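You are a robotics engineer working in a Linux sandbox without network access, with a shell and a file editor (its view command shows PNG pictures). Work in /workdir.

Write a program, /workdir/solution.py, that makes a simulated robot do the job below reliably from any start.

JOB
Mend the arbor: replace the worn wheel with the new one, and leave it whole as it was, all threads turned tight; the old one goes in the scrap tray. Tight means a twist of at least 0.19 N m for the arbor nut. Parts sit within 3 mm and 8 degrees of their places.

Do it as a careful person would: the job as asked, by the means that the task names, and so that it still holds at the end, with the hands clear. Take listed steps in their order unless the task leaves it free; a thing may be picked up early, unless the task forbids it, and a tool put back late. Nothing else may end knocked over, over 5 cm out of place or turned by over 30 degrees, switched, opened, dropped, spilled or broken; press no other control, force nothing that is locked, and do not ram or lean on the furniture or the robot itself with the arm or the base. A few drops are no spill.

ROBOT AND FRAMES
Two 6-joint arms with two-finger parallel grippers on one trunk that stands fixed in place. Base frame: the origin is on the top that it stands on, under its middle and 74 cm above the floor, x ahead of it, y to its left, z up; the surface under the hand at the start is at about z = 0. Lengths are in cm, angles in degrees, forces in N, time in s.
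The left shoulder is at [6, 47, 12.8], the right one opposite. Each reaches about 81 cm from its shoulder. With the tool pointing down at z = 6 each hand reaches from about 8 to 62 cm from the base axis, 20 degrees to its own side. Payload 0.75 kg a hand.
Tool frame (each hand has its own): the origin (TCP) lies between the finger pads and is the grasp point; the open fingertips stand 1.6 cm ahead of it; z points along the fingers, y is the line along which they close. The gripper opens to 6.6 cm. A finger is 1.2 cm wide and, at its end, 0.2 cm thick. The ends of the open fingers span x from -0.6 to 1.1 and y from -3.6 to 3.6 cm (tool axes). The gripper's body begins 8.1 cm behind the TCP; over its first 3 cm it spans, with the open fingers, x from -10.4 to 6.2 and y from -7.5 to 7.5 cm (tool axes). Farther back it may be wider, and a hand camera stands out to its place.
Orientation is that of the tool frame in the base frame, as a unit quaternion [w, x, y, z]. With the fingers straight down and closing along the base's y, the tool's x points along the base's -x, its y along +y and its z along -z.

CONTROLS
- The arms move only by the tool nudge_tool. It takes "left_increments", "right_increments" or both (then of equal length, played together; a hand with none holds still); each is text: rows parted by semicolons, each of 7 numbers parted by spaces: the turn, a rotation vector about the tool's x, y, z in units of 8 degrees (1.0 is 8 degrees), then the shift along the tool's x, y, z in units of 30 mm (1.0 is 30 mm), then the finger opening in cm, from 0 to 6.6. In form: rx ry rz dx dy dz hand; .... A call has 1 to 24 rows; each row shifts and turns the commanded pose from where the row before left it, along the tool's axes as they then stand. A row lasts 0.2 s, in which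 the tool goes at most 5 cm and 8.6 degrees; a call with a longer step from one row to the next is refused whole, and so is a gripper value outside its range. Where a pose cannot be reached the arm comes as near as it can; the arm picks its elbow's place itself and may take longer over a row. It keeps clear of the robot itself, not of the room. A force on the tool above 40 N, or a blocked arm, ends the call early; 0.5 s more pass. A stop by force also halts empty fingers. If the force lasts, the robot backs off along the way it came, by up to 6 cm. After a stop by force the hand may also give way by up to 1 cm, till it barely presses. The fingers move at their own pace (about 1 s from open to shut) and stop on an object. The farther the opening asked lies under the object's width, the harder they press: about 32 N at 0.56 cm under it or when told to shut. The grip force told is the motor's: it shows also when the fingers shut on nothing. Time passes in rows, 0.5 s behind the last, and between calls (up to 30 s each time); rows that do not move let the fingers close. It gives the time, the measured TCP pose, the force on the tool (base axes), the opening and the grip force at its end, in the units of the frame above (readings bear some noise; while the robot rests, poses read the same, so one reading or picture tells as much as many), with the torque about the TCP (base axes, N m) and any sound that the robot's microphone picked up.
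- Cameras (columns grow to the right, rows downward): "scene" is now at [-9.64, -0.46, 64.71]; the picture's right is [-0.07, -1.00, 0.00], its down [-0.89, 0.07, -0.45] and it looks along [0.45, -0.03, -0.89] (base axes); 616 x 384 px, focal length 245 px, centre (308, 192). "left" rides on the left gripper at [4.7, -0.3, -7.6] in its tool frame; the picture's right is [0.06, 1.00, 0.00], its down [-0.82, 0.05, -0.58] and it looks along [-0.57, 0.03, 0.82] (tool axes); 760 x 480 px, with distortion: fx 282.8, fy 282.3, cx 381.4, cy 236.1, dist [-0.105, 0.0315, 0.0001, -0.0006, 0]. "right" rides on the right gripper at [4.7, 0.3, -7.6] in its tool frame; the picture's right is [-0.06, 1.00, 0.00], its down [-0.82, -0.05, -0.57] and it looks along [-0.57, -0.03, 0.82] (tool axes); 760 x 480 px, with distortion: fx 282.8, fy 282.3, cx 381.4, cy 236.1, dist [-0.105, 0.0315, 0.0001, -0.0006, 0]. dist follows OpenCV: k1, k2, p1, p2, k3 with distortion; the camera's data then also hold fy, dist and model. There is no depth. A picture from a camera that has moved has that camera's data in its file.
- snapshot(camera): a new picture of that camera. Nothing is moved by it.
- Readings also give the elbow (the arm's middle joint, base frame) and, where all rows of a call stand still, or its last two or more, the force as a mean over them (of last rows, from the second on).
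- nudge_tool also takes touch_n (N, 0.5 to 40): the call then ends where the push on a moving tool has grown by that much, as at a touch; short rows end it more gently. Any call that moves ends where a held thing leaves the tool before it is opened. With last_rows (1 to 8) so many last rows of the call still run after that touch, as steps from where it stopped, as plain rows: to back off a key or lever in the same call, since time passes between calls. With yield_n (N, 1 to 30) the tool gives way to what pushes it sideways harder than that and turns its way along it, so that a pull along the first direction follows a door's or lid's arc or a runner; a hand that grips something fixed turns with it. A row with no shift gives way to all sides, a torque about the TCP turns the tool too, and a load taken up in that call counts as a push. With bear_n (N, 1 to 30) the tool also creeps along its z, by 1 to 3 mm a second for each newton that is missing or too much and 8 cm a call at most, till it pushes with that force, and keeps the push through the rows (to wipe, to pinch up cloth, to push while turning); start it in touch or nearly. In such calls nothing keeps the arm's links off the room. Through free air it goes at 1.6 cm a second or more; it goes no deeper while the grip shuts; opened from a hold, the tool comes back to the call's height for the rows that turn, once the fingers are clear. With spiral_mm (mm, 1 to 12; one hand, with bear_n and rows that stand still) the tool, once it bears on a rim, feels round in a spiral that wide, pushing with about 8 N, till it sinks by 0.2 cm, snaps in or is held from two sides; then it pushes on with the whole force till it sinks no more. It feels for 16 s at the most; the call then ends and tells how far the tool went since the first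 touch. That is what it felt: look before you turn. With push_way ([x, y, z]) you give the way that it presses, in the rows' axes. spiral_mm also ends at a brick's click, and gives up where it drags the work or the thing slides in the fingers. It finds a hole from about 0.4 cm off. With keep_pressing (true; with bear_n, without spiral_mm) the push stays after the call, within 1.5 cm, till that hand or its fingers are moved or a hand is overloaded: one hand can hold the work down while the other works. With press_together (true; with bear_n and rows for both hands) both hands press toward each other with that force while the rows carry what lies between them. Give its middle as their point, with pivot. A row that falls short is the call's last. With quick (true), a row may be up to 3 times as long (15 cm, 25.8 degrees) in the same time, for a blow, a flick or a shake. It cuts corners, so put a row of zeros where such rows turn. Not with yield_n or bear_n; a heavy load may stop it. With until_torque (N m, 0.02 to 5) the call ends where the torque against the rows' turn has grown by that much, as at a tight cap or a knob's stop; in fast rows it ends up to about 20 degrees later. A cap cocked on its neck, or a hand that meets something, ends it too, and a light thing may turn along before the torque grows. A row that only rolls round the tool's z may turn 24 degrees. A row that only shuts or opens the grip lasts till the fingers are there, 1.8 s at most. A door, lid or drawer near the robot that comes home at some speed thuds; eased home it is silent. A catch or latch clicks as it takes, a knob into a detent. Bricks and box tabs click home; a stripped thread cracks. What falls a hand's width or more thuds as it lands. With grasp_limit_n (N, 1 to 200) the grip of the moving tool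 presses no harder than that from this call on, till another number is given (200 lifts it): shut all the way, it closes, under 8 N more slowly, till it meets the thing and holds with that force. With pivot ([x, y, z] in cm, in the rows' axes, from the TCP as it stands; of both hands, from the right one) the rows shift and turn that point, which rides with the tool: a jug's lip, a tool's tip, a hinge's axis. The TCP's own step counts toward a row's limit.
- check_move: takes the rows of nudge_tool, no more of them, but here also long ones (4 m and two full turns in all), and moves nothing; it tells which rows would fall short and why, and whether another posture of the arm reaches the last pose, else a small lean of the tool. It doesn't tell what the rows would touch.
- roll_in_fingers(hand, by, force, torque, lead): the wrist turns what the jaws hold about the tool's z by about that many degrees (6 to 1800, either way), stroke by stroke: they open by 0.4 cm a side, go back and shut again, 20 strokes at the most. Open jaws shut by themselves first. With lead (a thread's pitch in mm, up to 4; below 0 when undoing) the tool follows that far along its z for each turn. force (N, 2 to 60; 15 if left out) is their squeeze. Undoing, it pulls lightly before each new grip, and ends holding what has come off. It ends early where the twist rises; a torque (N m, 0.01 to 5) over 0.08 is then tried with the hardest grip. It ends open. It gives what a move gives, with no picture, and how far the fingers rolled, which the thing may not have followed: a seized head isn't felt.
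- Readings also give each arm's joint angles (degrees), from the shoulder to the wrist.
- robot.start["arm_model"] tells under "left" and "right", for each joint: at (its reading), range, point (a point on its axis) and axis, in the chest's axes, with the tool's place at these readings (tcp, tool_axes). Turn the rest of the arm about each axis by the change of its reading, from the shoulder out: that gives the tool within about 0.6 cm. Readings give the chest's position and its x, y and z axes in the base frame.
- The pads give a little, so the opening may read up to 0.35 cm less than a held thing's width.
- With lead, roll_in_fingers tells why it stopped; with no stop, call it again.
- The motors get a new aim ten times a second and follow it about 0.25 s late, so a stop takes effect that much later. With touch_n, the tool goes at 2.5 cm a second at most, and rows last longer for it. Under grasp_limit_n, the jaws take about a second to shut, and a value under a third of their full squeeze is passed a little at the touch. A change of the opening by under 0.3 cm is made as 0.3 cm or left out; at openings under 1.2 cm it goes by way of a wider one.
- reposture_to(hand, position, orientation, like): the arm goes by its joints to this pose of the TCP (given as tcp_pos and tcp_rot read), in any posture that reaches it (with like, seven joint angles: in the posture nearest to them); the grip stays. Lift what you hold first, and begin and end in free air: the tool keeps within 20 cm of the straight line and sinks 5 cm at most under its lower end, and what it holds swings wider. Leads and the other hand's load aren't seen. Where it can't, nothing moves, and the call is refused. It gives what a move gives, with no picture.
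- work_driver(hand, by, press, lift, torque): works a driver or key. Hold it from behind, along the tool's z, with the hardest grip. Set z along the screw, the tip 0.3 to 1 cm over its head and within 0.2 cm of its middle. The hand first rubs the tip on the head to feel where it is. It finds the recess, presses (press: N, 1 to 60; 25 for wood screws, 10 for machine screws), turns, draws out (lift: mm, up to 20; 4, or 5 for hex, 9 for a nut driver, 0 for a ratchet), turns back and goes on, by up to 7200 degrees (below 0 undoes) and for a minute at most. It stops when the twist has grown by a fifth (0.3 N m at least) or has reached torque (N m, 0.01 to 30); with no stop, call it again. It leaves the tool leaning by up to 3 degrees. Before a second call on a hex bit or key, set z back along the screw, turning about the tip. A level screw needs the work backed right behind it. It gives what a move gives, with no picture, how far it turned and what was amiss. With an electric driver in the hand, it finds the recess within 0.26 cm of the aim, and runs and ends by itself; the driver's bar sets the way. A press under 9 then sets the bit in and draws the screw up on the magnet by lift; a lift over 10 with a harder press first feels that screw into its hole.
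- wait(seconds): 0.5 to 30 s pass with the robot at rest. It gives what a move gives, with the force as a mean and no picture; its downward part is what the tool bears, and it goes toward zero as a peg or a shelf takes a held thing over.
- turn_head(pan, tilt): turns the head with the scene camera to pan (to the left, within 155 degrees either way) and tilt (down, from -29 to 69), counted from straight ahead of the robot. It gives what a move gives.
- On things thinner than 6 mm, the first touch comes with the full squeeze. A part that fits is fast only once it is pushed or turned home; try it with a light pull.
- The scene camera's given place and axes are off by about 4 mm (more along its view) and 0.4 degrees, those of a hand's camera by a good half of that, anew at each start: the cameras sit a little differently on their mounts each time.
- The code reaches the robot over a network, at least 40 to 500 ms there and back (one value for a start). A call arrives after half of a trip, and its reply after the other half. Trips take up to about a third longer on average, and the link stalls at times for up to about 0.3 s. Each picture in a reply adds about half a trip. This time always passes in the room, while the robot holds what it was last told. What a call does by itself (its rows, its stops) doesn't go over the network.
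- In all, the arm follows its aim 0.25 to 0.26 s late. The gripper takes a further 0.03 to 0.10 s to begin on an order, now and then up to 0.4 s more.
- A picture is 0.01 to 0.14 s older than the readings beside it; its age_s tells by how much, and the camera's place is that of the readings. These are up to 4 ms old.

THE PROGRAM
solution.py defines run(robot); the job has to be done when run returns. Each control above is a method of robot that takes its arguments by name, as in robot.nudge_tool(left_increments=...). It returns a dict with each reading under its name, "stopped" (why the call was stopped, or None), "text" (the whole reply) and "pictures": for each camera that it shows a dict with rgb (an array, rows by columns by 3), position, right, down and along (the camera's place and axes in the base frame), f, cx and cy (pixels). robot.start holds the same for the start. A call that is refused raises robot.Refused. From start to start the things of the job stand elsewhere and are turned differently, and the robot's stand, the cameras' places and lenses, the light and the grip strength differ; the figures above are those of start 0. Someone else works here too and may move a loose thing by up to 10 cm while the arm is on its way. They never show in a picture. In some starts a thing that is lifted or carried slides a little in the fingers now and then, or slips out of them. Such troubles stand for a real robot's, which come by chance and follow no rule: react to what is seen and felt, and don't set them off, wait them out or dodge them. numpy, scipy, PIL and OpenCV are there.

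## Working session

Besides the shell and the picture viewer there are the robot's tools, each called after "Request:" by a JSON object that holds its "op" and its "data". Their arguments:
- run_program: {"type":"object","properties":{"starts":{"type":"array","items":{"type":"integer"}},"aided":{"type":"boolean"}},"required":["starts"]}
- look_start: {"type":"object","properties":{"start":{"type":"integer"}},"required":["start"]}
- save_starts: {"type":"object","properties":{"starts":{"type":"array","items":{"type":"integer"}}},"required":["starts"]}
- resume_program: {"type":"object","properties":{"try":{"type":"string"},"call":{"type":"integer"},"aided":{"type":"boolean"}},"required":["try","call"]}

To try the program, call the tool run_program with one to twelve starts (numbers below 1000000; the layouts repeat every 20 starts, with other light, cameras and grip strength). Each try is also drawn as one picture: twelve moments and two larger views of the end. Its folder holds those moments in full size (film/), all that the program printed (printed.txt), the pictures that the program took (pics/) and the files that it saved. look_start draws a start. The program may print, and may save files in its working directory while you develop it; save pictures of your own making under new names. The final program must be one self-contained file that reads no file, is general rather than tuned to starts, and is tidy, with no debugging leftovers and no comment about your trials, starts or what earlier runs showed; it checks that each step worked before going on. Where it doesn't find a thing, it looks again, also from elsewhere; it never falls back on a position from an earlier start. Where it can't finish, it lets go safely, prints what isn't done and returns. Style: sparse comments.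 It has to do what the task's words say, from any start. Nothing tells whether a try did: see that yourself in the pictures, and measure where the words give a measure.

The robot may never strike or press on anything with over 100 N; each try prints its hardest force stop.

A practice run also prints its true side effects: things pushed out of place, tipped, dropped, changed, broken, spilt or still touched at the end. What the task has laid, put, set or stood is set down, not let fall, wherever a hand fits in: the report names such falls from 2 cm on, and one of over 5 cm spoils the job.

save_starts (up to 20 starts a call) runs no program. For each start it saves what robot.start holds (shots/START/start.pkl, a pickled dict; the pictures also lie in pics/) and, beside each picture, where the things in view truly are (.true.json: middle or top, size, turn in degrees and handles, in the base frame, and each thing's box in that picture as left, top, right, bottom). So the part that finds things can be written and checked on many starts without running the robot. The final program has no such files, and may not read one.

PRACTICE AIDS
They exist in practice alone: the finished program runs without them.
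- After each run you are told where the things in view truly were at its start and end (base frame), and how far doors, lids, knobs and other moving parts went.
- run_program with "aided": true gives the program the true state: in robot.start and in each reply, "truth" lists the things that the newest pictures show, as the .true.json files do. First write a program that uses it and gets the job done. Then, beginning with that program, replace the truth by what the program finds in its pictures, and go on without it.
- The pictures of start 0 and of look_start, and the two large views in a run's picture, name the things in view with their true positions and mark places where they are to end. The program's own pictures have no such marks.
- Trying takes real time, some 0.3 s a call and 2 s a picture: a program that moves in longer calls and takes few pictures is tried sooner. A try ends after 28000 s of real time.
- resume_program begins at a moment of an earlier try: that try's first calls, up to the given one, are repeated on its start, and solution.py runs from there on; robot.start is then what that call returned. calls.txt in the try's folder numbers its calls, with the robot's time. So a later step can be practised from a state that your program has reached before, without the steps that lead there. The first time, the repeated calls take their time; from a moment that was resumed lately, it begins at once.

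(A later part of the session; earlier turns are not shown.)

```bash
cd /workdir; cat dev/job.py
```

```text
# ---------------------------------------------------------------- the job

SHAFT_TOP = 13.0
SHOULDER = 9.9
PITCH = 0.175
THREAD = 1.15
STROKE = (-125, 85)
TRAY = (12, 14, 2.8)
TRAY_FLOOR = 0.4
TIGHT = 0.44


def hand_points(opening):
    """Points on the underside of the gripper, in the tool's frame."""
    points = [np.mgrid[-10.4:6.3:0.83, -7.5:7.6:1, -8.1:-8:1].reshape(3, -1).T, [(6.2, y, -6.8) for y in range(-2, 3)]]
    for z in np.linspace(-5.5, TIP, 9):
        back, front, thick = [np.interp(z, (-5.5, -4, -2, TIP), v)
                              for v in ((-2.6, -2.1, -1.4, -0.6), (2.2, 2, 1.6, 1.1), (4.2, 4.2, 2, 0.3))]
        points.append([(x, side * (opening / 2 + y), z) for side in (-1, 1)
                       for x in np.linspace(back, front, 3) for y in np.linspace(0, thick, 3)])
    return np.vstack(points)


class Job:
    def __init__(self, robot):
        self.robot = robot
        self.hand = Hand(robot, 'left')
        self.stack = [WORN, SPACER, BLUE, FLANGE, NUT, CAP]
        self.loose = {}
        self.raised = {}
        self.cluttered = []
        self.part = self.grasp = None
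        self.arbor = self.tray = None

    @property
    def axis(self):
        return self.arbor[:3, 3]

    # ------------------------------------------------------------ room to move

    def clearance(self, P, without=None):
        """How far the points keep from everything that stands on the table."""
        drums = [(self.axis, 1.0, SHAFT_TOP), (self.axis, 3.3, 4.4), ((0, 0), 5.5, 3), ((0, 0), 3, 70),
                 (self.hand.points[0], 11, 4), (self.hand.points[0], 7, 20)]
        drums += [(self.axis, p.radius, p.seat + p.height) for p in self.stack if p is not without]
        drums += [(at, p.radius, at[2] + p.height) for p, at in self.loose.items() if p is not without]
        gaps = [np.maximum(np.linalg.norm(P[:, :2] - at[:2], axis=1) - r, P[:, 2] - top) for at, r, top in drums]
        for T, (x, y, top) in ((self.arbor, PLATE), (self.tray, np.array(TRAY) / (2, 2, 1))):
            Q = apply(inv(T), P)
            gaps.append(np.max([abs(Q[:, 0]) - x, abs(Q[:, 1]) - y, Q[:, 2] - top - 0.2], 0))
        # The leaflet leans back behind the arbor and whatever lies on the table.
        front = max([self.axis[0] + 10] + [at[0] + p.radius + 1 for p, at in self.loose.items()])
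        gaps.append(front + 0.6 * P[:, 2] - P[:, 0])
        return np.min(gaps)

    def load_points(self):
        points = hand_points(self.hand.opening if self.part is None else 2 * self.part.radius)
        if self.part is None:
            return points
        return np.vstack([points, apply(self.grasp, np.vstack([k * self.part.radius * compass(12) for k in (0.2, 0.6, 1)]))])

    def travel(self, target):
        """Goes to the target, as high on the way as need be."""
        here, points = self.hand.tool, self.load_points()
        poses, heights = [here] + self.hand.way(target, at=here, step=2), []
        for T in poses:
            P = apply(T, points)
            heights.append(next((z for z in np.arange(T[2, 3], 17, 0.5) if self.clearance(P + (z - T[2, 3]) * UP) > 1.2), max(17, T[2, 3])))
        heights = maximum_filter1d(heights, 3) if len(poses) > 3 else np.array([max(heights)] * len(poses))
        heights = np.minimum(np.maximum.accumulate(heights), np.maximum.accumulate(heights[::-1])[::-1])
        stopped = self.hand.move(*[shift(0, 0, z - T[2, 3]) @ T for T, z in zip(poses, heights)], target, step=3)
        self.check_hold()
        if stopped:
            raise Miss('the hand was stopped on its way')

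    def check_hold(self):
        if self.part and self.hand.width < 2 * self.part.radius - 0.6:
            raise Miss('the %s left the fingers' % self.part.name)

    # ------------------------------------------------------------ looking

    def scene(self):
        return View(self.robot.snapshot(camera='scene')['pictures']['scene'])

    def look(self):
        """A picture from the hand, in which what it holds is found anew and then masked."""
        view = self.hand.look()
        if self.part:
            grasp = find_held(view, self.hand.mount, self.part)
            self.check_hold()
            self.grasp = self.grasp if grasp is None else grasp
            view.block(apply(inv(self.hand.mount) @ self.grasp, Drum(None, self.part.radius, 0, self.part.height).corners()), 4)
        return view

    def arbor_model(self):
        model = [Slab('green', *PLATE)] + [Drum('bolt', 0.47, 1.45, 1.7, at) for at in BOLTS]
        model += [Drum(None, 2, 3.4, 4.4), Drum('steel', 0.8, 4.4, SHOULDER - 0.2), Drum(None, 0.6, SHOULDER, SHAFT_TOP - 0.1)]
        for part in self.stack:
            model += part.model(part.seat) if part in (self.stack[-1], BLUE) else [Drum(None, part.radius, part.seat, part.seat + part.height)]
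        if CAP not in self.stack:
            model.append(Circle(0.52, SHAFT_TOP))
        return model

    def sight_arbor(self, learn=False):
        view = self.look()
        T, share, _ = fit_model(view, inv(view.camera) @ self.arbor, self.arbor_model(), 6 * UP,
                                [0.5, 0.5, 0.5, 1, 1, 1], (10, 7, 5, 3, 2, 2))
        if share > 0.45:
            view.camera = self.arbor @ inv(T)
            self.hand.sighted(view.camera, learn)
        return view

    def survey(self):
        """Finds arbor, tray and new wheel, and learns how the arm's readings differ from its true pose."""
        other = Hand(self.robot, 'right')
        other.move(upright((24, -36), other.tool[2, 3]))
        view = self.scene()
        self.arbor = find_box(view, 'green', (2 * PLATE[0], 2 * PLATE[1]), 1.0)
        self.tray = find_box(view, 'red', TRAY[:2], 1.6)
        if self.arbor is None or self.tray is None:
            raise Trouble('arbor or tray not found')
        wheel = find_lying(view, NEW, self.axis, 45)
        if wheel is not None:
            self.loose[NEW] = wheel
        hand = self.hand
        hand.move(upright(self.axis, 21))
        hand.find_mount(hand.look())
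        view = hand.look()
        model = [Slab('green', *PLATE)] + [Drum('bolt', 0.47, 1.45, 1.7, at) for at in BOLTS] + [
            Drum({BLUE: 'blue', CAP: 'yellow'}.get(p), p.radius, p.seat + p.rim[0], p.seat + p.rim[1]) for p in self.stack]
        T = inv(view.camera) @ self.arbor
        du, dv = best_shift(view, T, model, 60)
        T = pose(turn([-dv / view.f[1], du / view.f[0], 0]), (0, 0, 0)) @ T
        T, share, _ = fit_model(view, T, model, 6 * UP, [2, 2, 2, 6, 6, 6], (16, 14, 10, 7, 5, 4, 3, 2, 2))
        if share < 0.5:
            raise Trouble('the arbor is not seen from the hand')
        hand.sighted(self.arbor @ inv(T), True)
        for x, y, z in ((3, 9, 18), (-5, 3, 18), (0, 0, 16.5)):
            hand.move(upright(self.axis + (x, y, 0), z))
            self.sight_arbor(True)

    def height_on_shaft(self, view, part):
        """The height of the part's underside if it is seen on the shaft, else None."""
        places = self.axis + np.arange(part.seat - 0.4, SHAFT_TOP + 0.1, 0.05)[:, None] * UP
        for fit, share, _ in candidates(view, inv(view.camera), part, places, [0.03, 0.03, 0.2, 0.5, 0.5, 0.01], 2):
            if share > 0.4 and has_colour(view, fit, part):
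                return apply(view.camera, fit[:3, 3])[2]
        return None

    def locate(self, view, part, near, reach):
        """Where the loose part lies in the picture, or None. It is first looked for at the given place."""
        taken = [at for other, at in self.loose.items() if other is not part]
        for within in (2, reach):
            found = find_lying(view, part, near, within, self.level_at(near), taken)
            if found is not None:
                return found
        return None

    def level_at(self, place):
        for T, half, level in ((self.arbor, PLATE[:2], PLATE[2]), (self.tray, np.array(TRAY[:2]) / 2, TRAY_FLOOR)):
            if (abs(apply(inv(T), place)[:2]) < half).all():
                return level
        return 0

    def search(self, part, near):
        """Looks for a loose part, first around the given place and then all over the table."""
        places = [(x, y, 0) for x in (12, 22, 31) for y in (-6, 10, 26)]
        for place in [near] + sorted(places, key=lambda p: np.linalg.norm(p[:2] - near[:2])):
            for yaw in (0, 60, -60)[:3 if place is near else 1]:
                if self.hand.reaches(upright(place, 17, yaw)):
                    self.travel(upright(place, 17, yaw))
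                    found = self.locate(self.look(), part, np.array(place), 25)
                    if found is not None:
                        self.loose[part] = found
                        return
        raise Trouble('the %s is not found' % part.name)

    # ------------------------------------------------------------ taking

    def opening_for(self, part):
        return min(2 * part.radius + 1.5, OPEN)

    def close_on(self, part):
        self.hand.grip(max(2 * part.radius - 0.8, 0))
        if abs(self.hand.width - 2 * part.radius + 0.1) > 0.35:
            raise Miss('the fingers did not close on the %s' % part.name)
        self.part, self.grasp = part, pose(DOWN, PAD + part.hold * UP)

    def best_yaw(self, part, place):
        points = hand_points(self.opening_for(part))
        choices = sorted((min(self.clearance(apply(upright(place, place[2] + part.hold, yaw), points), part), 2.0)
                          - abs(yaw) / 200, yaw) for yaw in range(-165, 166, 15))
        for _, yaw in reversed(choices):
            if all(self.hand.reaches(upright(place, z, yaw)) for z in (2, 12)):
                return yaw
        raise Trouble('the %s is out of reach' % part.name)

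    def fetch(self, part):
        """Picks a loose part up from the table."""
        hand = self.hand
        hand.opening = self.opening_for(part)
        if part not in self.loose:
            self.search(part, self.axis + (0, 14, 0))
        for _ in range(5):
            place = self.loose[part]
            yaw = self.best_yaw(part, place)
            for z, slack in ((8.5, 1.5), (part.height + 2.8, 0.7)):
                self.travel(upright(self.loose[part], place[2] + z, yaw))
                found = self.locate(self.look(), part, self.loose[part], 13)
                if found is None:
                    self.search(part, place)
                    break
                moved, self.loose[part] = np.linalg.norm(found - self.loose[part]), found
                if moved > slack:
                    break
            else:
                break
        else:
            raise Trouble('the %s does not lie still' % part.name)
        place = self.loose[part]
        hand.settle(upright(place, place[2] + part.height + 2.3, yaw), 0.08)
        target = upright(place, place[2] + part.hold, yaw)
        if hand.move(target, step=0.4, touch_n=12):
            if hand.tool[2, 3] > target[2, 3] + 0.6:
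                raise Miss('the fingers came down on the %s' % part.name)
            hand.move(upright(place, hand.tool[2, 3] + 0.15, yaw))
        self.close_on(part)
        del self.loose[part]
        hand.move(shift(0, 0, 3.5) @ target, step=1)
        self.check_hold()

    def reach_down(self, part, z):
        """Brings the open fingers down around a part on the shaft."""
        hand = self.hand
        hand.opening = self.opening_for(part)
        self.travel(upright(self.axis, 16.5))
        self.sight_arbor()
        hand.move(upright(self.axis, z + part.height + 2.6))
        self.sight_arbor()
        hand.settle(upright(self.axis, z + part.height + 2.3), 0.08)
        hand.move(upright(self.axis, z + part.hold), step=0.5, touch_n=15)
        if hand.tool[2, 3] > z + part.hold + 0.7:
            raise Miss('the fingers came down on the %s' % part.name)
        hand.settle(upright(self.axis, z + part.hold), 0.08)

    def draw_off(self, force):
        """Lifts the held part off the shaft."""
        hand, part = self.hand, self.part
        for _ in range(4):
            stopped = hand.move(upright(self.axis, SHAFT_TOP + 1.3 + part.hold, yaw_of(hand.tool)), step=0.7, touch_n=force)
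            self.check_hold()
            if not stopped or hand.tool[2, 3] > SHAFT_TOP + 0.8 + part.hold:
                self.stack.remove(part)
                return
        raise Miss('the %s sticks on the shaft' % part.name)

    def regrip_nut(self, z, yaw):
        hand = self.hand
        hand.grip(self.opening_for(NUT))
        hand.roll(yaw)
        hand.settle(upright(self.axis, z + NUT.hold, yaw), 0.13, 3)
        self.close_on(NUT)

    def undo_nut(self, z):
        hand, free = self.hand, NUT.seat + THREAD
        while z < free + 1.5 * THREAD:
            self.regrip_nut(min(z, free), STROKE[0])
            hand.roll(STROKE[1], 22 if z > NUT.seat else 9)
            self.check_hold()
            z += PITCH * (STROKE[1] - STROKE[0]) / 360
            if z > free + 0.05:
                hand.move(upright(self.axis, free + NUT.hold + 1.3, STROKE[1]), step=0.3, touch_n=15)
                self.check_hold()
                if self.held_height() > free + 0.75:
                    return
        raise Trouble('the nut does not come off')

    def take_off(self, part):
        z = self.raised.pop(part, part.seat)
        self.reach_down(part, z)
        if part is NUT:
            self.undo_nut(z)
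        else:
            self.close_on(part)
        self.draw_off(32 if part is CAP else 15)

    # ------------------------------------------------------------ setting down

    def let_go(self, rise):
        part, self.part = self.part, None
        self.hand.grip(self.opening_for(part))
        self.hand.move(shift(0, 0, rise) @ self.hand.tool, step=1.5)

    def lower_onto(self, target):
        """Lowers the held part till it rests. Target is the tool's pose at which it should."""
        hand = self.hand
        hand.move(shift(0, 0, 1.0) @ target, step=1.5, touch_n=15)
        self.check_hold()
        hand.move(shift(0, 0, -0.4) @ target, step=0.2, touch_n=9)
        self.check_hold()
        return hand.tool[2, 3] - target[2, 3]

    def free_place(self, part):
        ring, points = part.radius * compass(16), hand_points(self.opening_for(part))
        places = np.mgrid[-16:7:1.5, 10:31:1.5, 0:1].reshape(3, -1).T + self.axis
        for place in sorted(places, key=lambda p: np.linalg.norm(p - self.axis)):
            if (self.clearance(place + ring - 5 * UP) > 3 and self.clearance(apply(upright(place, part.hold), points)) > 1.5
                    and all(np.linalg.norm(place - at) > 7 for at in self.cluttered) and self.hand.reaches(upright(place, 2))):
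                return place
        raise Trouble('no room for the %s' % part.name)

    def park(self):
        part = self.part
        place = self.free_place(part)
        self.travel(upright(place, 5))
        self.look()
        if self.lower_onto(upright(place, self.grasp[2, 3])) > 0.7:
            self.cluttered.append(place)
            raise Miss('something lies under the %s' % part.name)
        self.loose[part] = apply(self.hand.tool, self.grasp[:3, 3]) * [1, 1, 0]
        self.let_go(4)

    def tray_pose(self):
        """The tool's pose for setting the wheel down in the tray, leaning as little as the reach allows."""
        home = unit((self.hand.points[0] - self.tray[:3, 3]) * [1, 1, 0])
        for lean in range(0, 31, 3):
            for offset in np.arange(0, min(lean / 4, 2.4) + 0.01, 0.6):
                along = self.tray[:3, 1] * np.sign(self.tray[:3, 1] @ home)
                R = turn(np.radians(lean) * np.cross(UP, along)) @ yawed(np.degrees(np.arctan2(-along[1], -along[0]))) @ DOWN
                T = pose(R, self.tray[:3, 3] + offset * along)
                rim = apply(pose(R, (0, 0, 0)) @ self.grasp, WORN.radius * compass(24))
                T[:3, 3] += TRAY_FLOOR * UP - np.r_[rim[:, :2].mean(0), rim[:, 2].min()]
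                if all(self.hand.reaches(shift(*(z * UP - 0.5 * home)) @ T) for z in (0, 5)):
                    return T
        raise Trouble('the tray is out of reach')

    def sight_tray(self):
        """Looks at the tray from its near side, where the held wheel doesn't hide its rim."""
        for _ in range(4):
            middle = self.tray[:3, 3]
            home = unit((self.hand.points[0] - middle) * [1, 1, 0])
            self.travel(upright(middle + 8 * home, 11, np.degrees(np.arctan2(-home[1], -home[0]))))
            yaws = np.degrees(turn_of(self.tray[:3, :3])[2]) + np.arange(-30, 31, 3)
            seen = find_box(self.look(), 'red', TRAY[:2], 1.6, middle, 22, yaws)
            if seen is None:
                seen = find_box(self.scene(), 'red', TRAY[:2], 1.6)
            if seen is not None:
                self.tray = seen
                if np.linalg.norm(seen[:3, 3] - middle) < 2:
                    return
        raise Trouble('the tray is not found')

    def scrap(self):
        self.sight_tray()
        target = self.tray_pose()
        self.travel(shift(0, 0, 4.5) @ target)
        if self.lower_onto(target) > 1.0:
            raise Miss('the worn wheel does not reach the floor of the tray')
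        self.loose[WORN] = apply(self.hand.tool, self.grasp[:3, 3]) * [1, 1, 0] + TRAY_FLOOR * UP
        self.let_go(5)
        found = self.locate(self.look(), WORN, self.loose[WORN], 13)
        if found is None or self.level_at(found) != TRAY_FLOOR:
            raise Miss('the worn wheel is not seen in the tray')

    # ------------------------------------------------------------ putting on

    def over_shaft(self, z):
        """The tool's pose that has the held part's underside on the axis at that height."""
        lean = self.grasp[:3, 2]
        R = DOWN @ turn(np.cross(lean, -UP) * (np.linalg.norm(lean[:2]) > 0.04))
        return pose(R, self.axis + z * UP - R @ self.grasp[:3, 3])

    def held_height(self):
        return apply(self.hand.tool, self.grasp[:3, 3])[2]

    def slide_on(self, rest):
        """Leads the held part over the shaft and down to that height."""
        hand, part = self.hand, self.part
        self.travel(self.over_shaft(SHAFT_TOP + 1.5))
        self.sight_arbor()
        hand.settle(self.over_shaft(SHAFT_TOP + 0.5), 0.05)
        for _ in range(4):
            hand.move(self.over_shaft(max(self.held_height() - 1.6, rest - 0.3)), step=0.2, touch_n=8)
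            self.check_hold()
            if self.held_height() < SHAFT_TOP - 0.4:
                return
            hand.send([[0, 0, 0, 0, 0, 0, hand.opening]] * 2, bear_n=8, spiral_mm=4)
            self.check_hold()
        raise Miss('the %s does not find the shaft' % part.name)

    def slide_down(self, rest):
        for _ in range(4):
            if self.held_height() < rest + 0.25:
                return
            self.hand.move(self.over_shaft(rest - 0.3), step=0.4, touch_n=10)
            self.check_hold()
        raise Miss('the %s sticks on the shaft' % self.part.name)

    def turn_home(self):
        """Turns the nut on in small steps to the end of the stroke. Tells whether it has come tight."""
        hand, twists = self.hand, []
        while yaw_of(hand.tool) > STROKE[0] + 2:
            hand.roll(yaw_of(hand.tool) - 3.6, rest=2)
            self.check_hold()
            twists.append(hand.reply['left_torque'][2])
            if twists[-1] > TIGHT or sum(t > 0.6 * TIGHT for t in twists) > 12:
                return True
            if len(twists) > 2 and max(twists[-3:]) < 0.1:
                break
        return False

    def do_up_nut(self, z):
        hand, turned = self.hand, 0
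        while turned < 360 * 2.2 * THREAD / PITCH:
            self.regrip_nut(max(z - PITCH * turned / 360, NUT.seat), STROKE[1])
            if turned < 400:
                hand.move(shift(0, 0, -0.15) @ hand.tool)
            for _ in range(4):
                stopped = hand.roll(STROKE[0], 15, until_torque=0.15)
                self.check_hold()
                if not stopped and hand.reply['left_torque'][2] < 0.15:
                    break
                if self.turn_home():
                    return
            turned += STROKE[1] - STROKE[0]
        raise Miss('the nut does not come tight')

    def press_cap(self):
        self.hand.move(self.over_shaft(CAP.seat - 2.2), step=0.15, touch_n=28)

    def put_on(self, part):
        rest = part.seat + {NUT: THREAD, CAP: 0.6}.get(part, 0)
        self.slide_on(rest)
        self.slide_down(rest)
        if part is NUT:
            self.do_up_nut(rest)
        if part is CAP:
            self.press_cap()
        self.let_go(2.5)
        self.stack.append(part)
        self.hand.move(upright(self.axis, self.hand.tool[2, 3]))
        z = self.height_on_shaft(self.sight_arbor(), part)
        print('HEIGHT', part.name, z, part.seat)

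    # ------------------------------------------------------------ the whole

    def recover(self, part):
        """Finds out where the part is after a step has failed."""
        hand = self.hand
        if self.part and hand.width > 2 * part.radius - 0.6:
            hand.move(shift(0, 0, 2) @ hand.tool, step=0.7, touch_n=20)
            return
        last = self.loose.get(part, hand.tool[:3, 3] * [1, 1, 0])
        self.part = None
        hand.grip(OPEN)
        near = np.linalg.norm(hand.tool[:2, 3] - self.axis[:2]) < 8
        hand.move(shift(0, 0, max(16.5 - hand.tool[2, 3], 0) if near else 4) @ hand.tool, step=1.5)
        if part in self.stack:
            self.stack.remove(part)
        if part not in self.loose:
            self.travel(upright(self.axis, 16.5))
            z = self.height_on_shaft(self.sight_arbor(), part)
            if z is not None:
                self.stack.append(part)
                self.raised[part] = z if z > part.seat + 0.25 else part.seat
                return
        self.search(part, last)

    def bring(self, part, deliver):
        for _ in range(6):
            try:
                if self.part is None:
                    (self.take_off if part in self.stack else self.fetch)(part)
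                return deliver()
            except Miss as miss:
                print('%s; trying again' % miss)
                self.recover(part)
        raise Trouble('the %s could not be moved' % part.name)

    def steps(self):
        steps = [('find the arbor', self.survey)]
        steps += [('take the %s off' % p.name, partial(self.bring, p, self.park)) for p in (CAP, NUT, FLANGE, BLUE, SPACER)]
        steps += [('put the worn wheel in the tray', partial(self.bring, WORN, self.scrap))]
        return steps + [('put the %s on' % p.name, partial(self.bring, p, partial(self.put_on, p)))
                        for p in (NEW, SPACER, BLUE, FLANGE, NUT, CAP)]
```

```bash
cd /workdir; cat dev_v1/parts.py; echo -----; cat dev/dbg.py; echo -----; cat dev/x_full.py; echo -----; cat dev/x.py; echo ----; cat dev/load.py; echo ----; cat dev/ds.py; echo ----; cat /tmp/a.py; cat dev/build.sh
```

```text
# ---------------------------------------------------------------- the parts

class Part:
    """A round part. Seat is the height of its underside on the arbor, hold that of the TCP over its underside."""

    def __init__(self, name, colour, radius, height, circles, seat, hold, rim=None):
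        self.name, self.colour, self.radius, self.height = name, colour, radius, height
        self.circles, self.seat, self.hold = circles, seat, hold
        self.rim = rim or (0, height)

    def model(self, z=0):
        return [Drum('steel', self.radius, z + self.rim[0], z + self.rim[1])] + [Circle(r, z + self.height) for r in self.circles]


NEW = Part('new wheel', 'pink', 2.9, 1.6, (0.88, 2.14), 4.4, 2.05)
WORN = Part('worn wheel', 'maroon', 2.9, 1.6, (0.88, 2.14), 4.4, 2.05)
SPACER = Part('spacer', 'yellow', 1.8, 1.8, (0.88,), 6.0, 2.1)
BLUE = Part('blue wheel', 'blue', 2.9, 1.3, (0.88, 2.14), 7.8, 2.0)
FLANGE = Part('flange', 'steel', 2.0, 1.0, (0.88,), 9.1, 1.95)
NUT = Part('nut', 'dark', 1.89, 1.5, (0.68,), 10.15, 2.05, (0.55, 1.5))
CAP = Part('cap', 'yellow', 1.0, 1.6, (), 11.9, 2.05, (0, 1.4))


def outline_scores(view, T, part, places):
    """How well the picture's edges follow the part's outline at each place. T leads from their frame to the camera."""
    out = compass(20)
    facing = (inv(T)[:3, 3] - places) @ out.T > part.radius
    rings = [(part.radius, np.where(facing, *part.rim)[..., None])] + [(r, part.height) for r in part.circles]
    total, count = 0, 0
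    for k, (radius, z) in enumerate(rings):
        uv = view.project(apply(T, places[:, None] + radius * out + z * UP).astype(np.float32))
        flat = view.project(apply(T, places[:, None] + radius * out).astype(np.float32)) if k == 0 else uv
        du, dv = np.moveaxis(unit(np.roll(flat, 1, 1) - np.roll(flat, -1, 1)), 2, 0)
        field, free = sample(view.edge_field(), uv), view.free(uv) * (1 if k == 0 else 0.6)
        total = total + (free * (field[..., 0] * (dv * dv - du * du) - field[..., 1] * 2 * du * dv)).sum(1)
        count = count + np.maximum(free.sum(1), 0.6 * len(out) * (1 if k == 0 else 0.6))
    return total / count


def table_places(view, part, middle, reach, level=0):
    """Places within reach of middle, two pixels apart in the picture."""
    uv = np.mgrid[4:view.size[0]:2, 4:view.size[1]:2].reshape(2, -1).T.astype(float)
    K = np.array([[view.f[0], 0, view.c[0]], [0, view.f[1], view.c[1]], [0, 0, 1]])
    rays = np.c_[cv2.undistortPoints(uv[:, None], K, view.dist)[:, 0], np.ones(len(uv))] @ view.camera[:3, :3].T
    eye = view.camera[:3, 3]
    P = eye + rays * ((eye[2] - level - part.height) / np.maximum(-rays[:, 2:], 1e-3)) - part.height * UP
    return P[(np.linalg.norm(P[:, :2] - middle[:2], axis=1) < reach) & (unit(rays)[:, 2] < -0.45) & view.free(uv)]


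def has_colour(view, T, part):
    """Whether the part's top face, at the pose T (part to camera), has the part's colour."""
    inner = max(part.circles, default=0.1)
    shades = []
    for radii, z in ((np.linspace(inner + 0.2, part.radius - 0.25, 3), part.height), (part.radius + np.array([0.9, 1.3]), 0)):
        uv = view.project(apply(T, radii[:, None, None] * compass(24) + z * UP))
        free = view.free(uv)
        shades.append(np.median(sample(view.rgb, uv)[free], 0) if free.sum() > 5 else np.ones(3))
    r, g, b = shades[0] / np.clip(shades[1].mean(), 0.5, 1.1)
    grey = np.ptp([r, g, b]) < 0.2
    return {'pink': r - g > 0.2 and b > g - 0.05,
            'maroon': 0.03 < r - g < 0.2 and b > g - 0.05,
            'yellow': r - b > 0.25 and g - b > 0.12 and (part is not CAP or shades[1][0] - shades[1][2] < 0.2),
            'blue': b - r > 0.15 and b - g > 0.05,
            'steel': grey and g > 0.45,
            'dark': grey and g < 0.85}[part.colour]


def candidates(view, T, part, places, spread, most=6):
    """The part's likeliest poses, each with the share of its outline that lies on edges."""
    if not len(places):
        return
    scores = np.concatenate([outline_scores(view, T, part, p) for p in np.array_split(places, len(places) // 8000 + 1)])
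    for _ in range(most):
        best = scores.argmax()
        if scores[best] < 0.3:
            return
        fit, share, count = fit_model(view, T @ shift(*places[best]), part.model(), part.height * UP, spread, (4, 3, 2, 2))
        yield fit, share if count > 12 else 0, scores[best]
        scores[np.linalg.norm(places - places[best], axis=1) < part.radius] = 0


def sightings(view, part, places, most=6):
    """Places where the part seems to lie flat, each with a mark for the likeness."""
    for fit, share, score in candidates(view, inv(view.camera), part, places, [0.3, 0.3, 0.25, 0.5, 0.5, 0.01], most):
        if share > 0.45 and has_colour(view, fit, part):
            at = apply(view.camera, fit[:3, 3])
            yield score - 0.3 * abs(at[2] - places[0, 2]), at


def find_lying(view, part, middle, reach, level=0, taken=()):
    """Where the part lies flat on that level, or None. Taken are the places of other parts."""
    places = table_places(view, part, middle, reach, level)
    for at in taken:
        places = places[np.linalg.norm((places - at)[:, :2], axis=1) > 1.8]
    twin = {NUT: FLANGE, FLANGE: NUT}.get(part) if reach > 3 else None
    for mark, at in sorted(sightings(view, part, places, 6 if reach > 3 else 1), key=lambda s: -s[0]):
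        if not twin or all(m < mark for m, _ in sightings(view, twin, table_places(view, twin, at, 1.5, level), 1)):
            return at
    return None


def find_held(view, mount, part):
    """The pose of the part between the fingers, in the tool's frame, or None."""
    places = np.mgrid[-1.3:1.31:0.06, -0.1:0.11:0.1, -1.3:1.11:0.1].reshape(3, -1).T - PAD - part.hold * UP
    for fit, share, _ in candidates(view, inv(mount) @ pose(DOWN, (0, 0, 0)), part, places, [0.3, 0.1, 0.3, 0.5, 2, 0.01], 1):
        if share > 0.4:
            return mount @ fit
    return None
-----


import pickle, os, sys, functools
np.set_printoptions(precision=2,suppress=True,linewidth=200)
LOG=[];TAG=[''];CALLS=[0];JOB=[None];NOW=[0.]
PARTS={p.name:p for p in (NEW,WORN,SPACER,BLUE,FLANGE,NUT,CAP)}
class Spy:
    def __init__(s,robot): s._r=robot;s.start=robot.start;s.Refused=robot.Refused;s.last=None
    def __getattr__(s,n):
        f=getattr(s._r,n)
        def g(**k):
            r=f(**k);CALLS[0]+=1;s.last=r;NOW[0]=r.get('time',NOW[0])
            if n!='snapshot':
                keys=('time','left_','right_','chest','head','left joints','right joints','stops so far')
                x=' / '.join(x for x in r['text'].split('\n') if x and not x.startswith(keys))
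                x=x.replace('the force on the tool changed by as much as was asked','touch').replace("; the commanded pose now lies on the row's line, as far along as the tool got",'')
                if x: print('      >> #%d'%CALLS[0],x[:260])
            elif k['camera']=='scene':
                pic=dict(r['pictures']['scene']);pic['rgb']=cv2.imencode('.jpg',pic['rgb'],[cv2.IMWRITE_JPEG_QUALITY,98])[1]
                LOG.append(dict(pic=pic,side='scene',truth=r.get('truth'),tag=TAG[0],call=CALLS[0]))
            return r
        return g
_look=Hand.look
def _dbg_look(self):
    v=_look(self);r=self.robot.last
    pic=dict(r['pictures'][self.side]); pic['rgb']=cv2.imencode('.png',pic['rgb'],[cv2.IMWRITE_PNG_COMPRESSION,1])[1]
    j=JOB[0]
    v.rec=dict(pic=pic,side=self.side,q=self.q.copy(),tool=self.tool,mount=self.mount,given_mount=self.given_mount,width=self.width,truth=r.get('truth'),tag=TAG[0],time=NOW[0],call=CALLS[0],force=self.force)
    if j: v.rec.update(A=j.arbor,stack=[p.name for p in j.stack],part=j.part and j.part.name,grasp=j.grasp,loose={p.name:x for p,x in j.loose.items()})
    LOG.append(v.rec); self.truth=r.get('truth')
    return v
Hand.look=_dbg_look
_sighted=Hand.sighted
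def _s(self,camera,learn):
    b=self.tool;_sighted(self,camera,learn);d=gap(self.tool,b);LOG[-1]['camera']=camera
    print('      sighted L%d'%(len(LOG)-1),d[:3],np.degrees(d[3:]))
Hand.sighted=_s
def show(h,t=''):
    T=h.tool;l=h.reply;j=JOB[0];o=j.axis if j and j.arbor is not None else 0
    print('    %s #%d t%.0f'%(t,CALLS[0],NOW[0]),apply(T,PAD)-o,'z',np.round(np.degrees(T[:2,2]),1),'yaw %.0f'%yaw_of(T),'F',h.force,'T',l[h.side+'_torque'],'w',h.width,'g',l[h.side+'_grip_force'])
def truth(h,*names):
    print('      truth',[(t['name'],t['centre'],t['yaw'],t['tilt']) for t in (getattr(h,'truth',0) or []) if 'centre' in t and any(n in t['name'] for n in names)])
def dump(): pickle.dump(LOG,open('log.pkl','wb'))
def _wrap(name):
    f=getattr(Job,name)
    def g(self,*a,**k):
        old=TAG[0];TAG[0]=name+' '+' '.join(x.name for x in a if isinstance(x,Part));t=TAG[0]
        try: r=f(self,*a,**k)
        except Trouble as e: print('  !!',t,e);show(self.hand);raise
        finally: TAG[0]=old
        show(self.hand,t+(' -> %s'%(r,) if isinstance(r,(float,int,np.floating)) else ''));return r
    setattr(Job,name,g)
for _n in 'survey search fetch reach_down close_on draw_off park scrap slide_on lower_onto undo_nut do_up_nut press_cap turn_home slide_down best_yaw recover put_on'.split():
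    if hasattr(Job,_n): _wrap(_n)
def _wrapf(name):
    f=globals()[name]
    def g(*a,**k):
        r=f(*a,**k);p=[x for x in a if isinstance(x,Part)]
        o=JOB[0].axis if JOB[0] and JOB[0].arbor is not None and name=='find_lying' else 0
        print('      %s L%d'%(name,len(LOG)-1),p[0].name if p else a[1],None if r is None else (r-o if r.ndim==1 else (r[:3,3],np.degrees(r[:2,2]),round(yaw_of(r)))));return r
    globals()[name]=g
for _n in ('find_held','find_lying','find_box'): _wrapf(_n)
def save_job(j,name):
    d=dict(j.__dict__);d.pop('robot');h=d.pop('hand')
    d['stack']=[p.name for p in j.stack];d['loose']={p.name:x for p,x in j.loose.items()};d['raised']={p.name:x for p,x in j.raised.items()};d['part']=j.part and j.part.name
    pickle.dump((d,{k:v for k,v in h.__dict__.items() if k not in('robot','reply')},CALLS[0]),open('state_%s.pkl'%name,'wb'));print('STATE',name,CALLS[0])
def load_job(path,robot):
    d,hd,CALLS[0]=pickle.load(open(path,'rb'));j=Job.__new__(Job);j.__dict__.update(d);j.robot=robot
    j.stack=[PARTS[n] for n in d['stack']];j.loose={PARTS[n]:x for n,x in d['loose'].items()};j.raised={PARTS[n]:x for n,x in d.get('raised',{}).items()};j.cluttered=d.get('cluttered',[]);j.part=d['part'] and PARTS[d['part']]
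    h=Hand.__new__(Hand);h.__dict__.update(hd);h.robot=robot;j.hand=h;h.take(robot.wait(seconds=.5));JOB[0]=j
    return j
-----
def run(robot):
    out=sys.stdout;sys.stdout=open('debug.txt','w',buffering=1)
    robot=Spy(robot);j=JOB[0]=Job(robot);end='done'
    try:
        for k,(name,step) in enumerate(j.steps()):
            print('STEP',k,name);step();save_job(j,str(k))
        j.travel(upright(j.axis+(0,12,0),20))
    except Trouble as e: print('TROUBLE',e);end='TROUBLE %s'%e
    finally: dump();sys.stdout.close();sys.stdout=out
    print(end,'t',NOW[0])
-----
def run(robot):
    out=sys.stdout;sys.stdout=open('debug.txt','w',buffering=1)
    robot=Spy(robot);j=load_job('/workdir/runs/018_start3/state_7.pkl',robot);h=j.hand
    rng=np.random.default_rng(int.from_bytes(os.urandom(4),'little'));res=[]
    try:
        for part in (CAP,NUT,SPACER,FLANGE,BLUE):
            place=j.loose[part]
            try: j.fetch(part)
            except Trouble as e: print(e);j.part=None;j.loose.pop(part,0);h.grip(OPEN);h.move(shift(0,0,5)@h.tool);continue
            r=rng.uniform(1,6.5);a=rng.uniform(-.5,3.6);at=j.axis+r*np.array([np.cos(a),np.sin(a),0])
            j.travel(upright(at,16.5));j.part=None;h.grip(OPEN);robot.wait(seconds=2)
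            TAG[0]='drop '+part.name
            for x,y,yaw in ((0,6,0),(2,-3,40)):
                h.move(upright(j.axis+(x,y,0),18,yaw));h.look()
            t=[t for t in h.truth or [] if part.name.split()[0] in t['name'] and t['centre'][2]!=3.9] or [t for t in LOG[-2]['truth'] if part.name.split()[0] in t['name'] and t['centre'][2]!=3.9]
            res.append((part.name,round(r,1),[(np.round(np.array(x['centre'])-(22,10,0),1).tolist(),x['tilt']) for x in t]))
            if t:
                c=np.array(t[0]['centre'])*[1,1,0]
                for yaw in (0,-70):
                    T=upright(c,17,yaw)
                    if c[0]<36 and np.linalg.norm(c)>12 and h.reaches(T): h.move(T);h.look()
    except Trouble as e: print('TROUBLE',e);res.append(str(e))
    finally: dump();sys.stdout.close();sys.stdout=out
    print(*res,sep='\n')
----
import sys,pickle,glob;sys.path.insert(0,'/workdir/dev')
for _f in ('core','find','parts','job'): exec(open('/workdir/dev/%s.py'%_f).read())
np.set_printoptions(precision=2,suppress=True,linewidth=200)
PARTS={p.name:p for p in (NEW,WORN,SPACER,BLUE,FLANGE,NUT,CAP)}
def load(run,start=None):
    return pickle.load(open(glob.glob(f'/workdir/runs/{run:03d}_'+('*' if start is None else f'start{start}'))[0]+'/log.pkl','rb'))
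def view_of(l):
    p=dict(l['pic']);p['rgb']=cv2.imdecode(p['rgb'],1);v=View(p)
    if l['side']!='scene':
        v.camera=l['tool']@l['mount'];block_fingers(v,inv(l['mount']),l['width'])
    return v
def pretty(v,s=1):
    im=(np.clip(v.rgb*.75,0,1)**.7*255).astype(np.uint8)
    return cv2.resize(im,None,fx=s,fy=s,interpolation=cv2.INTER_CUBIC) if s!=1 else im
def dots(im,uv,s=1,c=(255,0,0)):
    for a in uv: cv2.circle(im,tuple(int(x) for x in (a+.5)*s),1,c,-1)
def tile(ims,cols,out='/tmp/m.png'):
    h=max(i.shape[0] for i in ims);w=max(i.shape[1] for i in ims);W=np.zeros((h*((len(ims)+cols-1)//cols),w*cols,3),np.uint8)
    for k,i in enumerate(ims): W[k//cols*h:k//cols*h+i.shape[0],k%cols*w:k%cols*w+i.shape[1]]=i
    cv2.imwrite(out,W[...,::-1])
def label(im,t): cv2.putText(im,str(t),(4,14),0,.5,(255,255,0),1,cv2.LINE_AA);return im
def tr(l,*names): return [(t['name'],t['centre'],t.get('tilt')) for t in (l.get('truth') or []) if 'centre' in t and any(n in t['name'] for n in names)]
def job_of(run,start,k):
    d,hd,_=pickle.load(open(f'/workdir/runs/{run:03d}_start{start}/state_{k}.pkl','rb'));j=Job.__new__(Job);j.__dict__.update(d)
    j.stack=[PARTS[n] for n in d['stack']];j.loose={PARTS[n]:x for n,x in d['loose'].items()};j.part=d['part'] and PARTS[d['part']]
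    h=Hand.__new__(Hand);h.__dict__.update(hd);j.hand=h;return j
----
exec(open('/workdir/dev/load.py').read())
import time
NAMES={'arbor nut':NUT,'arbor flange':FLANGE,'thread cap':CAP,'wheel spacer':SPACER,'blue wheel':BLUE,'new wheel':NEW,'worn wheel':WORN}
def cases(runs):
    for run,s in runs:
        L=load(run,s)
        for k,l in enumerate(L):
            if l['side']=='scene' or l.get('A') is None or 'part' not in l or l['tag'].startswith('survey'): continue
            A=l['A'];off=A[:3,3]-np.array([round(A[0,3]/5-.4)*5+2,round(A[1,3]/5)*5,0])
            things=[(NAMES[t['name']],np.array(t['centre'])+off,t['tilt']) for t in l.get('truth') or [] if t['name'] in NAMES and 'centre' in t and t['centre'][2]<3.5]
            yield (run,s,k),l,things
def prep(l):
    v=view_of(l);A=l['A']
    if l['part']:
        p=PARTS[l['part']];v.block(apply(inv(l['mount'])@l['grasp'],p.corners),4)
    for n in l['stack']:
        p=PARTS[n];v.block(apply(inv(v.camera)@A@shift(0,0,p.seat),p.corners),2)
    v.block(apply(inv(v.camera)@A,Drum(None,.8,4.4,13).corners()),2)
    def floor(P):
        z=np.zeros(len(P))
        for T,half,level in ((A,PLATE[:2],PLATE[2]),(A@shift(0,-20,0),(6,7),.4)):
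            z[(abs(apply(inv(T),P)[:,:2])<half).all(1)]=level
        return z
    return v,floor
----
exec(open('/workdir/dev/ds.py').read())
for key,l,things in cases([(19,3),(20,3),(21,3),(18,13)]):
    for part,c,tilt in things:
        if tilt<5 or not (l['tag'].startswith('drop '+part.name) or key[0]==18): continue
        v,floor=prep(l)
        if not v.free(v.pixel(c[None]))[0] or np.linalg.norm(c-v.camera[:3,3])>40: continue
        t0=time.time()
        R=sorted(lying_poses(v,part,part.attitudes(),floor,lambda P:(np.linalg.norm(P-c,axis=1)<25)&(P[:,0]<l['A'][0,3]+16),14),key=lambda r:-r[0])
        print(key,part.name,tilt,'d%.0f %.0fs'%(np.linalg.norm(c-v.camera[:3,3]),time.time()-t0),*['[%.2f m%.2f af%.1f c%.2f e%.1f t%.0f/%.0f]'%(m,mean,af,colour_share(v,inv(v.camera)@T,part),np.linalg.norm(apply(T,part.height/2*UP)-c),tilt_of(T[:3,2]),bearing(T[:3,2])) for m,T,mean,af in R[:3]])
cd /workdir; cat dev/core.py dev/find.py dev/parts.py dev/job.py dev/dbg.py dev/x.py > solution.py; python3 -m py_compile solution.py
```

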